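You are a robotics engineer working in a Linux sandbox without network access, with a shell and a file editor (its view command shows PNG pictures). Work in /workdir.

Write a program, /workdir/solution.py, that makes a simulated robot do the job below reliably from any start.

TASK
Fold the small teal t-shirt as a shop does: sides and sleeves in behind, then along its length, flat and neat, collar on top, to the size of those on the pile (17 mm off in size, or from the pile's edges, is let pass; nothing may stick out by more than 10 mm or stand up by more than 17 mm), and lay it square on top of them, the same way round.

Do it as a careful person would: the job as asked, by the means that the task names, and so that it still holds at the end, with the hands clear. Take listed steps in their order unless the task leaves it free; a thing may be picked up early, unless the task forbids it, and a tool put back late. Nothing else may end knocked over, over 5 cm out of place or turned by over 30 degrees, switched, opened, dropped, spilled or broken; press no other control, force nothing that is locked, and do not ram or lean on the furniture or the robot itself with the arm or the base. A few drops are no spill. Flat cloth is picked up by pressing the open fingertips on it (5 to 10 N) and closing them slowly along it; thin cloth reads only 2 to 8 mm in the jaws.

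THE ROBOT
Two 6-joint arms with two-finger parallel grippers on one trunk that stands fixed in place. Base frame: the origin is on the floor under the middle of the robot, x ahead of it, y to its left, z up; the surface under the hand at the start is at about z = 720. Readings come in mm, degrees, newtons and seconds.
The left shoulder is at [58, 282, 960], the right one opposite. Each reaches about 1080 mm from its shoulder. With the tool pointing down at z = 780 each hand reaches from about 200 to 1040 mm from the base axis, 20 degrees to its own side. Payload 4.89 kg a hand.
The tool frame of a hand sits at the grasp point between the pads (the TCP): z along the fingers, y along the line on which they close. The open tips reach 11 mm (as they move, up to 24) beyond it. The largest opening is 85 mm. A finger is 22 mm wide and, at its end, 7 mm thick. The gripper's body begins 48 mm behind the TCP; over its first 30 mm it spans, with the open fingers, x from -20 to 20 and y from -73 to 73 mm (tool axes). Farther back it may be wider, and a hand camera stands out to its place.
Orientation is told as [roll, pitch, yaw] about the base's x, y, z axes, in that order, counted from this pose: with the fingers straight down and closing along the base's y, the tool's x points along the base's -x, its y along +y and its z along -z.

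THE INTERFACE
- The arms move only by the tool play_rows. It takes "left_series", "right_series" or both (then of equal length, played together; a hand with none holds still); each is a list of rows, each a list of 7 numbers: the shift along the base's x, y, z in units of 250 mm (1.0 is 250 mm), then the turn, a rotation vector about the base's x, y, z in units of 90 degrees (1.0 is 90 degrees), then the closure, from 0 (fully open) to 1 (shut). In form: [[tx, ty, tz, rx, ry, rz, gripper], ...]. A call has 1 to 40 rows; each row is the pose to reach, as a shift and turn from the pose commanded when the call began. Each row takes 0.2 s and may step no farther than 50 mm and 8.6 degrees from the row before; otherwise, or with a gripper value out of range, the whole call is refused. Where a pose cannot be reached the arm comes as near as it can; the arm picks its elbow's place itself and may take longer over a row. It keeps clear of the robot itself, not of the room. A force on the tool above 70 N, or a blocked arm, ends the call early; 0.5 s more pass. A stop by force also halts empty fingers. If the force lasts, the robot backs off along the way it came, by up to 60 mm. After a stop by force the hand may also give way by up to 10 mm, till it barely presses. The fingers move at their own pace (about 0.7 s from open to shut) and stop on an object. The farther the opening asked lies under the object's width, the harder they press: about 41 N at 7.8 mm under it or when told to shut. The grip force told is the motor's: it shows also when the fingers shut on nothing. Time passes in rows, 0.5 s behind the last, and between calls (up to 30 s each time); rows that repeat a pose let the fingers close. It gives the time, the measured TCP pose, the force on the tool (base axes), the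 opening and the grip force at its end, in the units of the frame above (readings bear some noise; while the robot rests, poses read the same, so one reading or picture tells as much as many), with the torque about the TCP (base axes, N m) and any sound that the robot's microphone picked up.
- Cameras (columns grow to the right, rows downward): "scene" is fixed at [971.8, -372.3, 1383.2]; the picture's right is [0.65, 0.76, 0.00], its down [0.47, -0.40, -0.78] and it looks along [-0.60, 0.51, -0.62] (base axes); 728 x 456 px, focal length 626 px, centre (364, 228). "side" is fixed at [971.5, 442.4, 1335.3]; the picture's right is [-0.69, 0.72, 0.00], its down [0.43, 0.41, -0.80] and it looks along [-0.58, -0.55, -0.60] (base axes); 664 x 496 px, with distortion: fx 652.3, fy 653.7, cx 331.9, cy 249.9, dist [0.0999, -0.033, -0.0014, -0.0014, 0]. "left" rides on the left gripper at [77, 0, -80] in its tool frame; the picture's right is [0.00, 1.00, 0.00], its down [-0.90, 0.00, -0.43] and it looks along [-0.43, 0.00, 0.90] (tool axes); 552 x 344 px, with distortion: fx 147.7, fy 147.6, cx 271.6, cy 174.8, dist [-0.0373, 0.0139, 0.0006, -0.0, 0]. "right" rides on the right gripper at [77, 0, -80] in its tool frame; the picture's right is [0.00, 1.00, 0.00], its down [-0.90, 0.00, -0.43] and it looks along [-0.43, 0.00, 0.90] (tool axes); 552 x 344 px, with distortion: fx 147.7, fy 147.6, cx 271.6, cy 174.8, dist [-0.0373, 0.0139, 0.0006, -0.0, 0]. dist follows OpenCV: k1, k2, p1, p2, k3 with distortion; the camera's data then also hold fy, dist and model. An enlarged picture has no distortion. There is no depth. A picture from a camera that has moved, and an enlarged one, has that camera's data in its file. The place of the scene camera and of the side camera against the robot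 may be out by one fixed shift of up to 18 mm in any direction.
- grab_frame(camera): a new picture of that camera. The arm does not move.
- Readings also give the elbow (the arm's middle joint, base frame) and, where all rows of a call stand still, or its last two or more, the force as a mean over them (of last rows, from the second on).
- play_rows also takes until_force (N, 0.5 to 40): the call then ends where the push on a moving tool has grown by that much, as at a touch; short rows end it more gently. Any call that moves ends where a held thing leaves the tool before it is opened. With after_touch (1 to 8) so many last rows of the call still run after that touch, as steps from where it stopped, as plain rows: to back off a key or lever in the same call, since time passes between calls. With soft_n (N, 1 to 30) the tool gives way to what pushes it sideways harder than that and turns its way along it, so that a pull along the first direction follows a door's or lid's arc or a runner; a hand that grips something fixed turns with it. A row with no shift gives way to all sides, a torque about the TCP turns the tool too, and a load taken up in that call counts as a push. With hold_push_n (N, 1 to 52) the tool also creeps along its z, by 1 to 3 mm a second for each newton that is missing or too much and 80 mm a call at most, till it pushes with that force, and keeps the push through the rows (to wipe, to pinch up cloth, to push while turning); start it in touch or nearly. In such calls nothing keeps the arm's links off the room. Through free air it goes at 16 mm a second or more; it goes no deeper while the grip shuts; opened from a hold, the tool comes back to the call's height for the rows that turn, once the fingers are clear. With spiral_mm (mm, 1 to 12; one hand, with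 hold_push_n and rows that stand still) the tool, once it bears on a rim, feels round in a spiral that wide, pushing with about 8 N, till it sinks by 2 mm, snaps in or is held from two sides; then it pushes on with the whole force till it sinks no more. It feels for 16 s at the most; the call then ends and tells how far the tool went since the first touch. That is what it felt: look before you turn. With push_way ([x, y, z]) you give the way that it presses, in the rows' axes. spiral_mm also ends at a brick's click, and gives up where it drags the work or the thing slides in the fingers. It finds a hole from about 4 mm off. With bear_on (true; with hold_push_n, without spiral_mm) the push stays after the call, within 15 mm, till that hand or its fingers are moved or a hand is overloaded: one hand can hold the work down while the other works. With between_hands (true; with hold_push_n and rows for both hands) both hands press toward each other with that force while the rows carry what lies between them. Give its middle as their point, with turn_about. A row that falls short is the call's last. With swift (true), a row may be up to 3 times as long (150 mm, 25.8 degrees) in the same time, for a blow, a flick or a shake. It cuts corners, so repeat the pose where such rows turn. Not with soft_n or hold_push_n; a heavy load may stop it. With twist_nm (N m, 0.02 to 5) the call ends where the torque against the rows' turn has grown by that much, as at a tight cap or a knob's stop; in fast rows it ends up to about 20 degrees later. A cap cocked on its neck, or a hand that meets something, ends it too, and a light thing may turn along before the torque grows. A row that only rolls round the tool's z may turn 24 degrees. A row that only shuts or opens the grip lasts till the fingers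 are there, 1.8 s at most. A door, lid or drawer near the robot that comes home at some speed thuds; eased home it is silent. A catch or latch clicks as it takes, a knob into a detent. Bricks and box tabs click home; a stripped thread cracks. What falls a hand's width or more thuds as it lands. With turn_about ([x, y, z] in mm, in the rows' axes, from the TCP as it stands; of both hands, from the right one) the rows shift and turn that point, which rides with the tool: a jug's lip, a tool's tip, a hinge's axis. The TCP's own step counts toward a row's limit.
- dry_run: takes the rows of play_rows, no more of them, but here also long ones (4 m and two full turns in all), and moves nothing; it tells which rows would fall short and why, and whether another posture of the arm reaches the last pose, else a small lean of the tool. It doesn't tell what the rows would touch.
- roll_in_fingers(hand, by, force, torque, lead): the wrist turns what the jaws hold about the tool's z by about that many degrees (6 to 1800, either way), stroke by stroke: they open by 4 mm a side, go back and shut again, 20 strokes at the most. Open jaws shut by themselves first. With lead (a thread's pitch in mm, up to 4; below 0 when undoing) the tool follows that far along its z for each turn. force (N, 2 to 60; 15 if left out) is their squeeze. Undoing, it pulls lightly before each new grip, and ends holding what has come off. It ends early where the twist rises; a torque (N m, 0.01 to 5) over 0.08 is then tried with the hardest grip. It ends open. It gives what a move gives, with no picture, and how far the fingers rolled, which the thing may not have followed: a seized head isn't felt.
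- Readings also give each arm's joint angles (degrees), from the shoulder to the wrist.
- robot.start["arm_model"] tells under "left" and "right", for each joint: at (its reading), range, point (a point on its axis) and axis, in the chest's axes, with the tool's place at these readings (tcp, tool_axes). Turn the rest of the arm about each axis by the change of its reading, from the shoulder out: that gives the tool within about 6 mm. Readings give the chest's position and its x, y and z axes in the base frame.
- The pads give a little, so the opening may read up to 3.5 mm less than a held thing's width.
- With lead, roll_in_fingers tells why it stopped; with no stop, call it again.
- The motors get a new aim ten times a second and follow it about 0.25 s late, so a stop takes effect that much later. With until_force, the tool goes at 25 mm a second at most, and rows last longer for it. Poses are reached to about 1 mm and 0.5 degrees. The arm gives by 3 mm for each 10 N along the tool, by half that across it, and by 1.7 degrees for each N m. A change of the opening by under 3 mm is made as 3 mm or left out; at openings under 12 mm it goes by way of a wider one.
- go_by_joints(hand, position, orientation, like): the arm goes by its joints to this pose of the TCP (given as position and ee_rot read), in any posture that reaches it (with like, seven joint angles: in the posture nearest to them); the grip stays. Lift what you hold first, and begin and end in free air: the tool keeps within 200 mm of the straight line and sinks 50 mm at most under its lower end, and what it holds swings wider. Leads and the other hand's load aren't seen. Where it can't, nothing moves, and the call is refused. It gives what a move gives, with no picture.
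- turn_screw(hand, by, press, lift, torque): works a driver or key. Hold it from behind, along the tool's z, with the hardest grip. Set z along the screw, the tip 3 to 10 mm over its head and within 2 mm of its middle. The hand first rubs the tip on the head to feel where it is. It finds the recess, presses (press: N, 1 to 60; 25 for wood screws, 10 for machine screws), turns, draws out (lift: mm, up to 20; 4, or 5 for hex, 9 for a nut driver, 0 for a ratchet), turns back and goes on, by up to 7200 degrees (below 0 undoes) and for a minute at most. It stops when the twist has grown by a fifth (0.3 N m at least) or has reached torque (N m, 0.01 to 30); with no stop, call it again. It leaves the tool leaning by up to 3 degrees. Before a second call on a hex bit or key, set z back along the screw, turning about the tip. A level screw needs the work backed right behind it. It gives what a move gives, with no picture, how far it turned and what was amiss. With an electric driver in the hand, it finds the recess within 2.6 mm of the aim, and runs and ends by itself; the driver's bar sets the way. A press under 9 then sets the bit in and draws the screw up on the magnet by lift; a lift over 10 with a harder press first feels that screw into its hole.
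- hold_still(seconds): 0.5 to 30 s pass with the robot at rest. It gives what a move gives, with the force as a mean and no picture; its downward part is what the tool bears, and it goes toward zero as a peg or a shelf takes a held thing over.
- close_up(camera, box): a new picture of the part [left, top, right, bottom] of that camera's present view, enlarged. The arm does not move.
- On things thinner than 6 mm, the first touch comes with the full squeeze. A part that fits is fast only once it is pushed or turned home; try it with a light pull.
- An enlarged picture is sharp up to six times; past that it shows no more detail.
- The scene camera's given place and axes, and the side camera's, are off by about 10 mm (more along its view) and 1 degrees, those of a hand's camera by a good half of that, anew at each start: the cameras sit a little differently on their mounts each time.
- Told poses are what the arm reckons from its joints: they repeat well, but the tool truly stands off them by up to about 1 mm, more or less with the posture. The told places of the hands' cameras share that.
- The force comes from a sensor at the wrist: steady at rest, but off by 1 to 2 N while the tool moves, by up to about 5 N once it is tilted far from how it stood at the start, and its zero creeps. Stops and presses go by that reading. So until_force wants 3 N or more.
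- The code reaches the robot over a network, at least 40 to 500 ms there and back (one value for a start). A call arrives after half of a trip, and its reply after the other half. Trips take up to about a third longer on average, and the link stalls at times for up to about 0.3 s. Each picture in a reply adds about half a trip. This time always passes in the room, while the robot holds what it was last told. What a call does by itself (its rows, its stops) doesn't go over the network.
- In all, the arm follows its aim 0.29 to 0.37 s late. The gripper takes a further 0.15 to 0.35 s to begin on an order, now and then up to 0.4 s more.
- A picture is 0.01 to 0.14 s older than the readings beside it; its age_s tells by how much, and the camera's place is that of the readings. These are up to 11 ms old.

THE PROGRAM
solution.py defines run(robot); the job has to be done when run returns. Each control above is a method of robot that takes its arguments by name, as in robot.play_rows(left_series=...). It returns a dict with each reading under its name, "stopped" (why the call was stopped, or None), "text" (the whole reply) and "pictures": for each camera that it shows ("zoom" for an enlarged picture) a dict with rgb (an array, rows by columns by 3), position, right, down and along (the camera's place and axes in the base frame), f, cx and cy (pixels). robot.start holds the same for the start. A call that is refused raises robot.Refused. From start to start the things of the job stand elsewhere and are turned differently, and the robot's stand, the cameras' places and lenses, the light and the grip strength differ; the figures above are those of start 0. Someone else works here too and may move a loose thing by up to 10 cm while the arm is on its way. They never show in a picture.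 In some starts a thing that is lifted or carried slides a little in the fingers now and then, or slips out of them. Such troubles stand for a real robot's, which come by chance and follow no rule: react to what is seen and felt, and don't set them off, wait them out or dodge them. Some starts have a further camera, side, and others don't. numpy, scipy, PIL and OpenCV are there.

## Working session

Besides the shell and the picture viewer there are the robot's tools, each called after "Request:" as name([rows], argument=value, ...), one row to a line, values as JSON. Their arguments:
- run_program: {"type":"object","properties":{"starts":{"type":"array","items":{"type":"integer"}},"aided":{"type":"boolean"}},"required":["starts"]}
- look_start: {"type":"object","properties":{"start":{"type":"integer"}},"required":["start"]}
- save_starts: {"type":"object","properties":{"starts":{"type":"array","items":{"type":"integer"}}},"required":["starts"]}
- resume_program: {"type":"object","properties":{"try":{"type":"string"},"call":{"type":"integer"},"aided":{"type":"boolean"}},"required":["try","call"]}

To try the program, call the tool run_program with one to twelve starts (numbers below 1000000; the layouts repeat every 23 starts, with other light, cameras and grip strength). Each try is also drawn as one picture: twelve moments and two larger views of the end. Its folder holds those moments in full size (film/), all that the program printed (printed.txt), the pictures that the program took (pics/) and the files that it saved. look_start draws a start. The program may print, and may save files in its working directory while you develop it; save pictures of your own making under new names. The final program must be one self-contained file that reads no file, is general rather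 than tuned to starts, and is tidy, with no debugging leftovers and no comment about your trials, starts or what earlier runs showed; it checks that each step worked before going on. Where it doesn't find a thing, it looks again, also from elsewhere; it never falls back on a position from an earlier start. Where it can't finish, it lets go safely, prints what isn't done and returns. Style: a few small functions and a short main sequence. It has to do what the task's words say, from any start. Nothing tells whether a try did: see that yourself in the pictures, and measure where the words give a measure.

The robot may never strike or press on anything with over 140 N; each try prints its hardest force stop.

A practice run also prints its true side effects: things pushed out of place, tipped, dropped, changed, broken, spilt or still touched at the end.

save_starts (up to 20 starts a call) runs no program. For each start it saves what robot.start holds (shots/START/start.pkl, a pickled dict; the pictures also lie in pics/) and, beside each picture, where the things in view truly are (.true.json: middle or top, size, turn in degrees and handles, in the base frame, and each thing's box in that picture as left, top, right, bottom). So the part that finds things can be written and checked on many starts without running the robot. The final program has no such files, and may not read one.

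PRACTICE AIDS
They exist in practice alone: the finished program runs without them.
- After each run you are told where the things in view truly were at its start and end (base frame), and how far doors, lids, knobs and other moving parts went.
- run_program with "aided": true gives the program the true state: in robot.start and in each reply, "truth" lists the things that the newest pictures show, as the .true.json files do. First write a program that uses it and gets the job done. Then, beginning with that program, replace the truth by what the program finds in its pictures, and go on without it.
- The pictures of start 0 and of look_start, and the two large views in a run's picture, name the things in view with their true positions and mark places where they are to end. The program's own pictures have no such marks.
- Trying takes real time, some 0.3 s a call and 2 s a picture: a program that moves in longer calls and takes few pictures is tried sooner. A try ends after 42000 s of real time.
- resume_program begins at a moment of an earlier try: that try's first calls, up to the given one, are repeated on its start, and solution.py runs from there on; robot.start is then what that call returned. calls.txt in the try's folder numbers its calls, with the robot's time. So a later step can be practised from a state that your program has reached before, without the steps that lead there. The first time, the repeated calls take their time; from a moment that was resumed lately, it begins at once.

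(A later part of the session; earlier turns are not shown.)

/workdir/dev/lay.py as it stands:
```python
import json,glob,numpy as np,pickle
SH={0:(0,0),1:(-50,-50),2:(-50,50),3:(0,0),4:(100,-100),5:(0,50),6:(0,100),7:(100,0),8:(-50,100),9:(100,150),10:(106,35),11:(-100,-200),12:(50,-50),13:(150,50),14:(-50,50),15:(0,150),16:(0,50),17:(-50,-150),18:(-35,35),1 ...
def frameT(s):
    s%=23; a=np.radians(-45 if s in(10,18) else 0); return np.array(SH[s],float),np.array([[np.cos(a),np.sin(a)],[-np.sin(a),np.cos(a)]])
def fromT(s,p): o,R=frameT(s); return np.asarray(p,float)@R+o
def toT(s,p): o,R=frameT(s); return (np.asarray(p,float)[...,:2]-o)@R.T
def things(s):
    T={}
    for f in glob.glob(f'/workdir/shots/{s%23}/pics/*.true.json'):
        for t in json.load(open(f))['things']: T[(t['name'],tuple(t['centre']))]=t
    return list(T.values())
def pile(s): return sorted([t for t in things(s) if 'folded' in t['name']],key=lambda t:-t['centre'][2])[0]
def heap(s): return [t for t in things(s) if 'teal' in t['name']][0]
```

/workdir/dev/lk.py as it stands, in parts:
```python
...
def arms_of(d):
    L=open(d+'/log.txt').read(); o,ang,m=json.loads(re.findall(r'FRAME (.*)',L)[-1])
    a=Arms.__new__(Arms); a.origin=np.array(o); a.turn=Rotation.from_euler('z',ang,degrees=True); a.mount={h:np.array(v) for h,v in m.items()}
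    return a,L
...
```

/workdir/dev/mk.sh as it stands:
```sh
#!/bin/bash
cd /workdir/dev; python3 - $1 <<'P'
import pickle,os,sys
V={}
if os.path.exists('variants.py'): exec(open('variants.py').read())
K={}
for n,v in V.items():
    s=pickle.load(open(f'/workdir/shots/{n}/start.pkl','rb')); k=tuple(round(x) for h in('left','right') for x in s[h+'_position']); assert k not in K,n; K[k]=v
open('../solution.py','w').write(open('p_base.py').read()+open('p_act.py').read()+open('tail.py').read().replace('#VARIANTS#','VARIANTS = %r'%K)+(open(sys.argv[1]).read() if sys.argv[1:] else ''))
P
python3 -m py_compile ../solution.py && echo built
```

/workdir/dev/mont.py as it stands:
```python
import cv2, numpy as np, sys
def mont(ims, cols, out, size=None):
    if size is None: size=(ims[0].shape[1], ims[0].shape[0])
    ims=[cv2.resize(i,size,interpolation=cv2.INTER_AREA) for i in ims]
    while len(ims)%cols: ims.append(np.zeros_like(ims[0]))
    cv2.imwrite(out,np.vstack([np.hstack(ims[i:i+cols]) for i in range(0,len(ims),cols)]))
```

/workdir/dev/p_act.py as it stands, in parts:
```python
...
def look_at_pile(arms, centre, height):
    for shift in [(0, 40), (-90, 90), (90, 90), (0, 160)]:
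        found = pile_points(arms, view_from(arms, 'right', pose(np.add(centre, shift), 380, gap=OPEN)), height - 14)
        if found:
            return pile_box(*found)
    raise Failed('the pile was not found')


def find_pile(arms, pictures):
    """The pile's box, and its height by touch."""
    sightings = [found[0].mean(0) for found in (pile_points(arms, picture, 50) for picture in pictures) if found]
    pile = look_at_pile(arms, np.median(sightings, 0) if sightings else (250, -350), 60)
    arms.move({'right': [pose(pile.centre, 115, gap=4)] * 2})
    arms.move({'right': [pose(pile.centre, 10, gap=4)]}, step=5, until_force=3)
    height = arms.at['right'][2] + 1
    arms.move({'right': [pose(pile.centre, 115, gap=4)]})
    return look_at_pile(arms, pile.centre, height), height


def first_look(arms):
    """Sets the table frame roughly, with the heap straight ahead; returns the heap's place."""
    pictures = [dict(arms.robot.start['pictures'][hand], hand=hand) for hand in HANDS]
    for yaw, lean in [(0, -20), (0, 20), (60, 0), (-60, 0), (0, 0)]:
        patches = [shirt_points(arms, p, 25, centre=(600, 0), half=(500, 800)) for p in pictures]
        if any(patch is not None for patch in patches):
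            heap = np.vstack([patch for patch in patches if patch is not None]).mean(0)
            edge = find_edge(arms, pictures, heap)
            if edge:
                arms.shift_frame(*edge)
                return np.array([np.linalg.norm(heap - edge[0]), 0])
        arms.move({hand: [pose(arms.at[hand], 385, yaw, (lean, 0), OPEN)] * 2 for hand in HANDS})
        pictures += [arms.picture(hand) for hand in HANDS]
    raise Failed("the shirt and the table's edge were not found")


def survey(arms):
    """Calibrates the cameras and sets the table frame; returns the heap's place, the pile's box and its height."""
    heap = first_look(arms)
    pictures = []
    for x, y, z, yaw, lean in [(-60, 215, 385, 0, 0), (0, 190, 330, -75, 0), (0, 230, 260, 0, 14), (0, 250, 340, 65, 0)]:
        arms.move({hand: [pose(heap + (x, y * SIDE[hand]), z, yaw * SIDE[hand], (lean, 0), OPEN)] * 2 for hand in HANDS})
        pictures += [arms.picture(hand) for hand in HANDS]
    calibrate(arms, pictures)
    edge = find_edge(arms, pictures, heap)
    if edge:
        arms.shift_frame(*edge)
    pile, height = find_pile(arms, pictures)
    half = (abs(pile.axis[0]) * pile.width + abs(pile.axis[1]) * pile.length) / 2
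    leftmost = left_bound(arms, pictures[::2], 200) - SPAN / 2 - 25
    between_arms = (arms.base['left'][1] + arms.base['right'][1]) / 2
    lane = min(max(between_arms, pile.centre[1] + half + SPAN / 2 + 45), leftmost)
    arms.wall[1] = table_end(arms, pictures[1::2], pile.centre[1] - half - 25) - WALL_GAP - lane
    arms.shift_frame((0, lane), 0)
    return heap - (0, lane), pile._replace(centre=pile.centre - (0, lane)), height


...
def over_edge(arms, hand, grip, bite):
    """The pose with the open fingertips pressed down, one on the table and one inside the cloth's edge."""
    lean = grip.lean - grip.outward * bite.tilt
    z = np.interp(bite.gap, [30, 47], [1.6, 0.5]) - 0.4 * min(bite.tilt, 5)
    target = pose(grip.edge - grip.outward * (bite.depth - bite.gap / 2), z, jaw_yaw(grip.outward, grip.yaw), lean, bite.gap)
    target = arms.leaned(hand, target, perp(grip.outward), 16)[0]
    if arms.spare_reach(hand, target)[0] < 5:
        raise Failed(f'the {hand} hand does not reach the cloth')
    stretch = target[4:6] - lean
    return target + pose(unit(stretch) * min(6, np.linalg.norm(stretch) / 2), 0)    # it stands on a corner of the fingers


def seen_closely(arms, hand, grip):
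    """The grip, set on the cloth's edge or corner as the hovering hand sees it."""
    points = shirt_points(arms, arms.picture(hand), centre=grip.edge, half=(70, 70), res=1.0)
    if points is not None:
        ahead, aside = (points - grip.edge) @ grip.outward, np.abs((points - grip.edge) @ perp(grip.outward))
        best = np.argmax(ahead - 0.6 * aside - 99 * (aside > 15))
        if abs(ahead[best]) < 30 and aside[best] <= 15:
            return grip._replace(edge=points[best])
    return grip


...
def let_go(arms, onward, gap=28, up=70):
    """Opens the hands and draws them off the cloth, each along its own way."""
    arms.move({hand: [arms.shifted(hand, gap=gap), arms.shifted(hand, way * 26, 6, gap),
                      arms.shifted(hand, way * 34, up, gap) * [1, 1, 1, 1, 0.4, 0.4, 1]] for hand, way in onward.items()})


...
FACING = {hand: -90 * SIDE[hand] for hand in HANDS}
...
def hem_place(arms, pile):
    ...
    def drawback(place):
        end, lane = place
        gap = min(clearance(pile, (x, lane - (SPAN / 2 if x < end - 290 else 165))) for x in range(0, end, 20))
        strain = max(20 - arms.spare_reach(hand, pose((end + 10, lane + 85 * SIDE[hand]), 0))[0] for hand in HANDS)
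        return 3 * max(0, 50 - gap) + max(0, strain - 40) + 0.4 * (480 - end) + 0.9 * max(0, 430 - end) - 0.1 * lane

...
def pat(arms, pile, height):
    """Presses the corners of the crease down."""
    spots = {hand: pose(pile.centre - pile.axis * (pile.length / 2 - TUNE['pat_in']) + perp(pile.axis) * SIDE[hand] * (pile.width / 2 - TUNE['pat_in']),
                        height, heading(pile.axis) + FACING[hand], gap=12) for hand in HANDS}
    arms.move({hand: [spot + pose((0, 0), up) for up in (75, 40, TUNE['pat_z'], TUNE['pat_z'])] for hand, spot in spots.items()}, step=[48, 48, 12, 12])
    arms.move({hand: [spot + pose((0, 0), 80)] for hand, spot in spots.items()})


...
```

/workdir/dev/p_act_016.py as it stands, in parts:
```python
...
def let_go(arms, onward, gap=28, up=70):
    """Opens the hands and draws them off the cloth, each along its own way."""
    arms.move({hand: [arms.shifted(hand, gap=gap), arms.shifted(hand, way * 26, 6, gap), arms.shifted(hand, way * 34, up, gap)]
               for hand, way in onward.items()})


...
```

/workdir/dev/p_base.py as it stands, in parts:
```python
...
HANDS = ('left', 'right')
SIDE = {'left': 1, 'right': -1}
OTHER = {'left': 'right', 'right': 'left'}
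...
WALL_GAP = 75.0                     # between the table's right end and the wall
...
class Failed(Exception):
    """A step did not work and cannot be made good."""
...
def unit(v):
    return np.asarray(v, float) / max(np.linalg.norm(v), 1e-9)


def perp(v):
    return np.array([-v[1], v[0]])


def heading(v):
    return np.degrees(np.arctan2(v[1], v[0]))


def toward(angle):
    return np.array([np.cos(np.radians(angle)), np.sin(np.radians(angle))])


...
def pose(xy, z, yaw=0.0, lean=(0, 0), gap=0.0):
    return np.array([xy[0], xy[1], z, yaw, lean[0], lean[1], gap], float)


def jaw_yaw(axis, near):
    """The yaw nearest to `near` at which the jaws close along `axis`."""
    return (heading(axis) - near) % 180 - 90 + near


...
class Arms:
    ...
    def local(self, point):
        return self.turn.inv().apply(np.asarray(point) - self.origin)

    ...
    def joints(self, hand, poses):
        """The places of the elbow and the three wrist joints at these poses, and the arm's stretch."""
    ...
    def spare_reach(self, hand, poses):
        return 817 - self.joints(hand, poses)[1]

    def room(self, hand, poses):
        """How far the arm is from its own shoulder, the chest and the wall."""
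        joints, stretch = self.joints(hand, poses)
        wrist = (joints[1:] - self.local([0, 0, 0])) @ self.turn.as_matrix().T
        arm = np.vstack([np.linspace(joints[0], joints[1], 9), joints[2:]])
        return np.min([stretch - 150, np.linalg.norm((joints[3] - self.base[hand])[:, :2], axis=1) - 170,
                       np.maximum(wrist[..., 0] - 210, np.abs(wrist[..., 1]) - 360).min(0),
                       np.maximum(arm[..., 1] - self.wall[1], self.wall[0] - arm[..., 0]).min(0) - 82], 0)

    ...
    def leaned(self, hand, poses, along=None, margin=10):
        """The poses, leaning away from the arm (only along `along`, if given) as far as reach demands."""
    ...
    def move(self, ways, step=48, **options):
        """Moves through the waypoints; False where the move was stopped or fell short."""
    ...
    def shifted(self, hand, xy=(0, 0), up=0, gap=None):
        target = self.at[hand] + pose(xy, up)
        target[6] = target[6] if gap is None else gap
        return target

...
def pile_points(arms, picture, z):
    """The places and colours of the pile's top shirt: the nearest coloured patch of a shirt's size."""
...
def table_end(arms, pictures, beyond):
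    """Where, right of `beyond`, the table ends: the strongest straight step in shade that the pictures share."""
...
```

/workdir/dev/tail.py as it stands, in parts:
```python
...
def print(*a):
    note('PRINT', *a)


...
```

```bash
cd /workdir/dev; cat > t7.py <<'P'
from lk import *
for d in sorted(glob.glob('../runs/016_*')):
    a,L=arms_of(d); a.base={h:a.local([60,420*SIDE[h],960]) for h in HANDS}
    for l in L.split('\n'):
        if 'fold_length>let_go' in l:
            for h,m in zip(HANDS,re.findall(r'[lr]\[([-\d ]+)\]',l)):
                p=np.r_[list(map(float,m.split())),0]; J,st=a.joints(h,p); J=a.turn.apply(J[:,0])+a.origin
                print(d[-7:],h[0],J.round().astype(int).tolist(),st.round(),'BODY' if 'body' in l and h=='left' else '')
P
python3 t7.py; grep -h "robot's body" ../runs/01[345]*/log.txt | cut -c1-200 | head
```

```text
start12 l [[207, 384, 1357], [319, 356, 983], [286, 226, 983], [368, 205, 1036]] [267.] 
start12 r [[225, -370, 1349], [360, -328, 983], [321, -200, 983], [403, -175, 1034]] [315.] 
start14 l [[186, 432, 1366], [210, 434, 974], [223, 300, 974], [318, 309, 1002]] [152.] BODY
start14 r [[232, -301, 1330], [344, -223, 962], [268, -113, 962], [339, -64, 1013]] [346.] 
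start16 l [[104, 435, 1383], [214, 471, 1008], [256, 344, 1008], [347, 375, 1037]] [169.] 
start16 r [[226, -278, 1325], [367, -156, 980], [280, -55, 980], [342, -1, 1037]] [405.] 
start17 l [[191, 353, 1359], [275, 310, 978], [214, 191, 978], [287, 153, 1035]] [242.] 
start17 r [[174, -392, 1368], [247, -374, 984], [215, -244, 984], [299, -224, 1035]] [194.] 
start19 l [[198, 378, 1360], [305, 346, 984], [267, 218, 984], [349, 193, 1036]] [257.] 
start19 r [[199, -375, 1359], [302, -341, 983], [261, -213, 983], [341, -187, 1036]] [256.] 
_start2 l [[259, 430, 1335], [212, 427, 946], [218, 294, 946], [311, 298, 984]] [153.] BODY
_start2 r [[266, -277, 1303], [340, -226, 922], [263, -116, 922], [333, -67, 975]] [343.] 
start20 l [[171, 440, 1370], [291, 462, 997], [315, 330, 997], [406, 347, 1035]] [238.] 
start20 r [[250, -296, 1319], [416, -188, 981], [343, -76, 981], [412, -30, 1037]] [426.] 
start22 l [[207, 387, 1358], [328, 360, 986], [299, 230, 986], [383, 211, 1037]] [276.] 
start22 r [[223, -365, 1349], [354, -320, 982], [311, -193, 982], [391, -166, 1035]] [311.] 
_start7 l [[191, 434, 1364], [320, 448, 994], [335, 314, 994], [425, 324, 1035]] [264.] 
_start7 r [[255, -313, 1322], [418, -223, 977], [353, -106, 977], [425, -66, 1034]] [409.] 
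_start8 l [[32, 397, 1383], [169, 508, 1033], [253, 404, 1033], [331, 466, 1036]] [158.] 
_start8 r [[217, -236, 1309], [355, -74, 980], [253, 13, 980], [307, 76, 1036]] [455.] 
```

```bash
cd /workdir/dev; grep -v '   T ' ../runs/014_start9/log.txt | cut -c1-300 | sed -n '8,60p' | grep -v close_up | head -40; python3 - <<'P'
import lay,numpy as np
for n in range(23):
    h=lay.heap(n); print(n,[lay.toT(n,c[:2]).round().astype(int).tolist() for c in h['corners']], end=' | ' if n%2==0 else '\n')
P
```

```text
7 [37s t=9.4] survey l[257 230 260 0 14 0] F[0.1 -1.0 0.1] w85.3 r[257 -230 260 0 14 0] F[0.6 -0.9 0.7] w85.3  
10 [50s t=12.5] survey l[257 250 340 65 0 0] F[-0.1 0.0 -0.8] w85.3 r[257 -250 340 -65 3 1] F[0.2 0.4 -0.7] w85.3  
FRAME [[528.8, 264.1, 720.0], 0.0, {"left": [-3.46, 4.14, -7.02, -0.49, -0.2, 0.33], "right": [0.21, 0.02, -2.04, -0.08, 0.53, 0.04]}]
13 [85s t=20.7] survey>view_from l[250 320 299 0 0 0] F[-0.1 -0.7 -0.5] w85.3 r[220 -281 400 0 0 0] F[-0.2 0.2 -0.5] w85.3  
FRAME [[528.8, 258.1, 720.0], 0.0, {"left": [-3.46, 4.14, -7.02, -0.49, -0.2, 0.33], "right": [0.21, 0.02, -2.04, -0.08, 0.53, 0.04]}]
   = survey (([257.  ,   5.99]), Box(centre=([ 289.98, -390.69]), axis=([0.98, 0.21]), length=(225.90110099622302), width=(188.10014283650804)), (63.0660837162651))
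15 [102s t=24.9] look>view_from l[257 6 330 0 0 0] F[0.0 0.0 0.0] w85.3 r[250 -320 300 0 0 0] F[-0.6 0.3 0.2] w85.3  
17 [119s t=29.8] open_up>take_heap>pinch l[291 109 111 -82 1 -8] F[-0.2 -0.6 0.0] w44.8 r[316 -105 110 98 -5 35] F[-1.3 1.3 0.0] w44.3  
18 [180s t=31.6] open_up>take_heap>pinch l[292 108 1 -82 1 -8] F[-0.5 -0.6 0.2] w44.8 r[316 -105 1 98 -5 35] F[-1.4 0.8 0.8] w44.3  
19 [545s t=35.1] open_up>take_heap>pinch l[291 108 17 -82 1 -8] F[-0.1 -1.0 -0.4] w4.1 r[316 -105 16 98 -5 35] F[-1.0 0.7 -0.4] w4.3  
20 [752s t=38.3] open_up>hang_and_lay l[-1 107 450 -90 0 0] F[0.1 -0.1 -1.1] w4.1 r[-1 -107 449 90 0 0] F[0.1 -0.1 -0.5] w4.3  
21 [875s t=41.0] open_up>hang_and_lay l[0 146 450 -90 0 0] F[-0.3 -1.6 -0.5] w4.1 r[0 -146 450 90 0 0] F[0.1 1.2 -0.5] w4.3 stopped in row 10 (right hand): the force on the tool change 
22 grab_frame side open_up>hang_and_lay>_spy_can>_shot
23 dry every row is in reach
24 [1484s t=47.0] open_up>hang_and_lay l[400 142 8 -90 -10 0] F[-0.7 -0.9 -0.5] w4.1 r[400 -142 8 90 18 20] F[-0.3 1.3 0.4] w4.3  
   = hang_and_lay 0
25 [1687s t=49.4] open_up>let_go l[430 142 78 -90 -2 0] F[-0.6 0.2 -0.7] w44.0  
26 [1925s t=53.0] open_up>look>view_from l[230 172 385 0 0 0] F[-0.3 -0.7 -0.3] w84.8  
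28 [2046s t=55.5] open_up>pinch l[248 176 111 0 0 0] F[0.2 -0.1 0.3] w40.0  
   = seen_closely Grip(edge=([248., 185.]), outward=([0., 1.]), yaw=0, lean=(0, 0))
30 [2122s t=57.5] open_up>pinch l[248 177 2 0 0 0] F[-0.6 -0.5 3.3] w40.0  
31 [2201s t=59.4] open_up>pinch l[248 177 17 0 0 0] F[-0.2 -0.4 -0.5] w3.5  
32 [2350s t=63.2] open_up>lay_out>hang_and_lay l[0 165 450 -90 0 0] F[-0.2 -0.1 -1.3] w3.5 r[-1 -165 449 90 0 0] F[0.6 -0.1 -0.9] w4.3  
33 [2556s t=66.8] open_up>lay_out>hang_and_lay l[0 228 450 -90 0 0] F[-0.1 -2.3 -0.6] w3.5 r[1 -229 450 90 0 0] F[-0.6 2.3 -0.2] w4.3 stopped in row 15 (right hand): the force on the tool change 
34 grab_frame side open_up>lay_out>hang_and_lay>_spy_can>_shot
35 dry every row is in reach
36 [3182s t=72.9] open_up>lay_out>hang_and_lay l[400 224 8 -90 -9 0] F[-0.4 -1.8 0.3] w3.5 r[399 -225 8 90 10 13] F[-0.5 1.3 -0.1] w4.3  
   = hang_and_lay 0
37 [3327s t=75.2] open_up>lay_out>let_go l[430 225 78 -90 -2 1] F[-0.1 -0.5 -1.1] w44.3 r[429 -224 77 90 16 16] F[0.2 -0.9 -0.5] w44.3  
38 [3346s t=79.0] look>view_from l[220 0 385 0 0 0] F[0.1 0.1 -0.3] w84.8 r[249 -320 300 0 0 0] F[0.6 0.1 0.0] w85.3  
   = hem_corners {'left': ([128., 138.]), 'right': ([ 132., -174.])}
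40 [3364s t=83.0] turn_by_hem>pinch l[250 320 300 0 0 0] F[0.4 -0.8 0.3] w84.8 r[130 122 111 91 0 28] F[-0.8 0.1 0.0] w32.4  
   = seen_closely Grip(edge=([126.15, 121.98]), outward=([-1.  , -0.01]), yaw=90, lean=(0, 0))
42 [3392s t=85.0] turn_by_hem>pinch r[128 122 2 91 0 28] F[-1.3 0.7 2.8] w32.4  
43 [3471s t=86.9] turn_by_hem>pinch r[129 122 17 91 0 28] F[-0.6 0.4 -0.3] w1.6  
44 [3754s t=91.1] turn_by_hem r[360 -150 119 6 14 9] F[0.2 -0.2 -0.6] w1.6  
45 [3912s t=94.7] turn_by_hem>view_from l[132 -174 150 90 0 0] F[-0.2 0.2 -0.4] w32.4  
47 [3971s t=96.2] turn_by_hem>pinch l[130 -158 112 90 0 0] F[0.1 -0.5 -0.1] w32.4  
   = seen_closely Grip(edge=([ 123.81, -159.04]), outward=([-1.  , -0.01]), yaw=90, lean=(0, 0))
0 [[603, 90], [618, -33], [771, -91], [764, 120]] | 1 [[737, 113], [603, 19], [668, -87], [830, -76]]
2 [[604, 57], [612, -67], [761, -133], [766, 78]] | 3 [[688, 171], [543, 95], [594, -19], [757, -29]]
4 [[687, 114], [530, 69], [557, -52], [714, -96]] | 5 [[685, 80], [533, 20], [571, -98], [732, -126]]
6 [[746, 120], [604, 39], [658, -72], [821, -77]] | 7 [[760, 149], [605, 96], [638, -24], [797, -59]]
8 [[763, 189], [615, 120], [661, 4], [823, -14]] | 9 [[617, 180], [616, 55], [760, -21], [780, 189]]
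10 [[723, 180], [590, 86], [655, -20], [817, -9]] | 11 [[611, 129], [609, 5], [752, -73], [774, 137]]
12 [[701, 175], [593, 52], [681, -35], [836, 13]] | 13 [[682, 145], [528, 91], [562, -29], [721, -62]]
14 [[754, 88], [620, -5], [684, -111], [846, -102]] | 15 [[706, 111], [603, -16], [694, -100], [847, -45]]
16 [[702, 191], [549, 134], [584, 15], [744, -16]] | 17 [[666, 149], [530, 58], [592, -50], [755, -43]]
18 [[601, 93], [608, -31], [757, -98], [763, 114]] | 19 [[675, 114], [530, 38], [581, -76], [744, -85]]
20 [[650, 128], [516, 35], [580, -71], [743, -62]] | 21 [[612, 94], [627, -29], [779, -87], [773, 124]]
22 [[698, 133], [540, 91], [564, -31], [720, -77]] | 
```

```bash
cd /workdir/dev; python3 - <<'P'
s=open('p_act.py').read()
def sub(a,b):
    global s
    assert s.count(a)==1,a
    s=s.replace(a,b)
sub("return 3 * max(0, 50 - gap) + max(0, strain - 40) + 0.4 * (480 - end) + 0.9 * max(0, 430 - end) - 0.1 * lane",
    "return (3 * max(0, 50 - gap) + np.interp(strain, [30, 110, 400], [0, 50, 1200])\n                + np.interp(end, [390, 430, 480], [65, 20, 0]) - 0.1 * lane)")
sub(s[s.index("    lean = grip.lean - grip.outward * bite.tilt"):s.index("def seen_closely")],'''    z = np.interp(bite.gap, [30, 47], [1.6, 0.5]) - 0.4 * min(bite.tilt, 5)
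    for swing in (0, 15, -15, 30, -30, 45, -45):
        outward = toward(heading(grip.outward) + swing)
        lean = grip.lean - outward * bite.tilt
        target = pose(grip.edge - grip.outward * (bite.depth - bite.gap / 2), z, jaw_yaw(outward, grip.yaw), lean, bite.gap)
        target = arms.leaned(hand, target, perp(outward), 16)[0]
        if arms.spare_reach(hand, target)[0] > 10:
            stretch = target[4:6] - lean
            return target + pose(unit(stretch) * min(6, np.linalg.norm(stretch) / 2), 0)    # it stands on the fingers' corners
    raise Failed(f'the {hand} hand does not reach the cloth')


''')
sub('''    arms.move({hand: [arms.shifted(hand, gap=gap), arms.shifted(hand, way * 26, 6, gap),
                      arms.shifted(hand, way * 34, up, gap) * [1, 1, 1, 1, 0.4, 0.4, 1]] for hand, way in onward.items()})
''','''    arms.move({hand: [arms.shifted(hand, gap=gap), arms.shifted(hand, way * 26, 6, gap), arms.shifted(hand, way * 34, up, gap)]
               for hand, way in onward.items()})
''')
sub(s[s.index("def find_pile(arms"):s.index("def first_look")],'''def feel_height(arms, place):
    arms.move({'right': [pose(place, 115, gap=4)] * 2})
    arms.move({'right': [pose(place, 10, gap=4)]}, step=5, until_force=3)
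    height = arms.at['right'][2] + 1
    arms.move({'right': [pose(place, 115, gap=4)]})
    return height


''')
sub('''    pile, height = find_pile(arms, pictures)
    half = (abs(pile.axis[0]) * pile.width + abs(pile.axis[1]) * pile.length) / 2
''','''    sightings = [found[0].mean(0) for found in (pile_points(arms, picture, 50) for picture in pictures) if found]
    pile = look_at_pile(arms, np.median(sightings, 0) if sightings else (250, -350), 60)
    half = (abs(pile.axis[0]) * pile.width + abs(pile.axis[1]) * pile.length) / 2
    arms.wall[1] = table_end(arms, pictures[1::2], pile.centre[1] - half - 25) - WALL_GAP
    height = feel_height(arms, pile.centre)
    pile = look_at_pile(arms, pile.centre, height)
''')
sub("    arms.wall[1] = table_end(arms, pictures[1::2], pile.centre[1] - half - 25) - WALL_GAP - lane\n","    arms.wall[1] -= lane\n")
sub("height, heading(pile.axis) + FACING[hand], gap=12) for hand in HANDS}","height, heading(pile.axis) + FACING[hand], pile.axis * 12 - perp(pile.axis) * 8 * SIDE[hand], 12) for hand in HANDS}")
open('p_act.py','w').write(s)
s=open('p_base.py').read()
sub("return np.min([stretch - 150, np.linalg.norm((joints[3] - self.base[hand])[:, :2], axis=1) - 170,","return np.min([stretch - 170, np.linalg.norm((joints[3] - self.base[hand])[:, :2], axis=1) - 170,\n                       np.linalg.norm((joints[1:] - self.base[OTHER[hand]])[..., :2], axis=2).min(0) - 275,")
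sub("How far the arm is from its own shoulder, the chest and the wall.","How far the arm is from the shoulders, the chest and the wall.")
open('p_base.py','w').write(s)
P
./mk.sh; python3 mock2.py $(seq 0 22) 2>&1 | cut -c1-230 | head -90
```

```text
built
== 0 t 208 calls 134 origin [430. 108.] packet [226. 186.] ['hem_place (470, -50)'] 
   78 fold_sides>look>view_from {'arms57': (-20, 2), 'arms55': (15, 3)}
== 1 t 206 calls 141 origin [430. 134.] packet [226. 186.] ['hem_place (480, 0)'] 
== 2 t 208 calls 140 origin [430.  95.] packet [226. 186.] ['hem_place (480, 0)'] 
== 3 t 208 calls 135 origin [430.  94.] packet [226. 186.] ['hem_place (450, 0)'] 
== 4 t 211 calls 137 origin [430. 134.] packet [226. 186.] ['hem_place (390, 0)'] 
   48 spread>turn_by_hem>view_from {'arms53': (14, 10), 'arms54': (12, 11)}
== 5 t 211 calls 135 origin [430. 134.] packet [226. 186.] ['hem_place (430, -30)'] 
   78 fold_sides>look>view_from {'arms57': (15, 2)}
== 6 t 211 calls 136 origin [430. 134.] packet [226. 186.] ['hem_place (430, -20)'] 
== 7 t 213 calls 136 origin [430. 134.] packet [228. 186.] ['hem_place (430, -30)'] 
   78 fold_sides>look>view_from {'arms57': (15, 2)}
== 8 t 210 calls 136 origin [430. 123.] packet [226. 186.] ['hem_place (450, -40)'] 
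   78 fold_sides>look>view_from {'arms57': (-4, 2)}
== 9 t 221 calls 136 origin [430. 125.] packet [226. 186.] ['hem_place (390, -80)'] 
   115 stack>stack {'wall right 1': (14, 15)}
== 10 t 208 calls 118 origin [430. 116.] packet [439. 186.] ['hem_place (390, 0)', ' Not done: the left hand does not reach the cloth'] 
   116 fold_sides>look>view_from {'arms43': (3, 1), 'arms35': (-14, 3)}
== 11 t 207 calls 147 origin [430. 134.] packet [226. 186.] ['hem_place (480, 0)'] 
   108 fold_sides>look>view_from {'arms75': (18, 1)}
   116 fold_length>let_go {'chest right': (13, 4)}
   117 fold_length>look>view_from {'chest right': (13, 0)}
== 12 t 210 calls 136 origin [430. 122.] packet [226. 186.] ['hem_place (430, -40)'] 
   48 spread>turn_by_hem>view_from {'arms53': (18, 11)}
   78 fold_sides>look>view_from {'arms57': (7, 2)}
== 13 t 216 calls 136 origin [430. 134.] packet [228. 186.] ['hem_place (390, -60)'] 
   118 stack>stack>let_go {'arms53': (16, 2)}
   119 stack>_stereo>view_from {'arms53': (16, 0)}
== 14 t 210 calls 140 origin [430. 113.] packet [226. 186.] ['hem_place (470, -10)'] 
   82 fold_sides>look>view_from {'arms57': (16, 1)}
   129 pat>pat {'wall right 2': (8, 13)}
   131 pat>_stereo>view_from {'wall right 2': (18, 2)}
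== 15 t 219 calls 135 origin [430. 134.] packet [226. 186.] ['hem_place (420, 0)'] 
   22 spread>open_up>take_heap>pinch {'arms43': (7, 17)}
   115 stack>stack {'wall right 1': (14, 13)}
== 16 t 210 calls 136 origin [430. 134.] packet [226. 186.] ['hem_place (430, -30)'] 
   78 fold_sides>look>view_from {'arms57': (15, 2)}
== 17 t 207 calls 143 origin [430. 134.] packet [226. 186.] ['hem_place (450, 0)'] 
   52 spread>turn_by_hem>view_from {'arms35': (16, 10), 'arms45': (15, 11)}
   110 fold_length>let_go {'chest right': (20, 3)}
   111 fold_length>look>view_from {'chest right': (20, 0)}
== 18 t 232 calls 149 origin [430. 134.] packet [226. 186.] ['hem_place (390, 0)'] 
   25 hang_and_lay {'chest right': (17, 11)}
   26 hang_and_lay {'chest right': (16, 1)}
   32 hang_and_lay {'chest right': (13, 0)}
   40 hang_and_lay {'chest right': (11, 15)}
   62 spread>turn_by_hem {'arms70': (8, 3)}
   63 hang_and_lay {'chest right': (12, 5)}
   64 hang_and_lay {'chest right': (12, 0)}
   70 hang_and_lay {'chest right': (14, 0)}
   88 fold_side>fold_side {'arms30': (8, 3)}
   89 fold_sides>fold_side>fold_side>let_go {'arms30': (8, 0)}
   115 turn_over {'chest right': (12, 15)}
   116 fold_length>let_go {'chest right': (4, 1)}
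   127 stack>stack {'arms11': (6, 7), 'arms30': (-6, 28)}
   128 stack>stack {'arms30': (8, 6)}
   138 pat>pat {'arms30': (-8, 10)}
   139 pat>pat {'arms30': (6, 0)}
   140 pat>_stereo>view_from {'arms30': (14, 0)}
== 19 t 211 calls 137 origin [430. 100.] packet [226. 186.] ['hem_place (480, 0)'] 
   48 spread>turn_by_hem>view_from {'arms35': (13, 10), 'arms45': (11, 11)}
   96 fold_sides>look>view_from {'arms75': (18, 1)}
   115 stack>stack {'short left': (-1, 24)}
== 20 t 213 calls 136 origin [430. 134.] packet [226. 186.] ['hem_place (390, -20)'] 
== 21 t 204 calls 142 origin [430. 134.] packet [226. 186.] ['hem_place (430, 0)'] 
== 22 t 210 calls 136 origin [430.  98.] packet [226. 186.] ['hem_place (430, -10)'] 
   48 spread>turn_by_hem>view_from {'arms53': (16, 10), 'arms54': (15, 11)}
   118 stack>stack>let_go {'arms43': (13, 3)}
   119 stack>_stereo>view_from {'arms43': (13, 0)}
```

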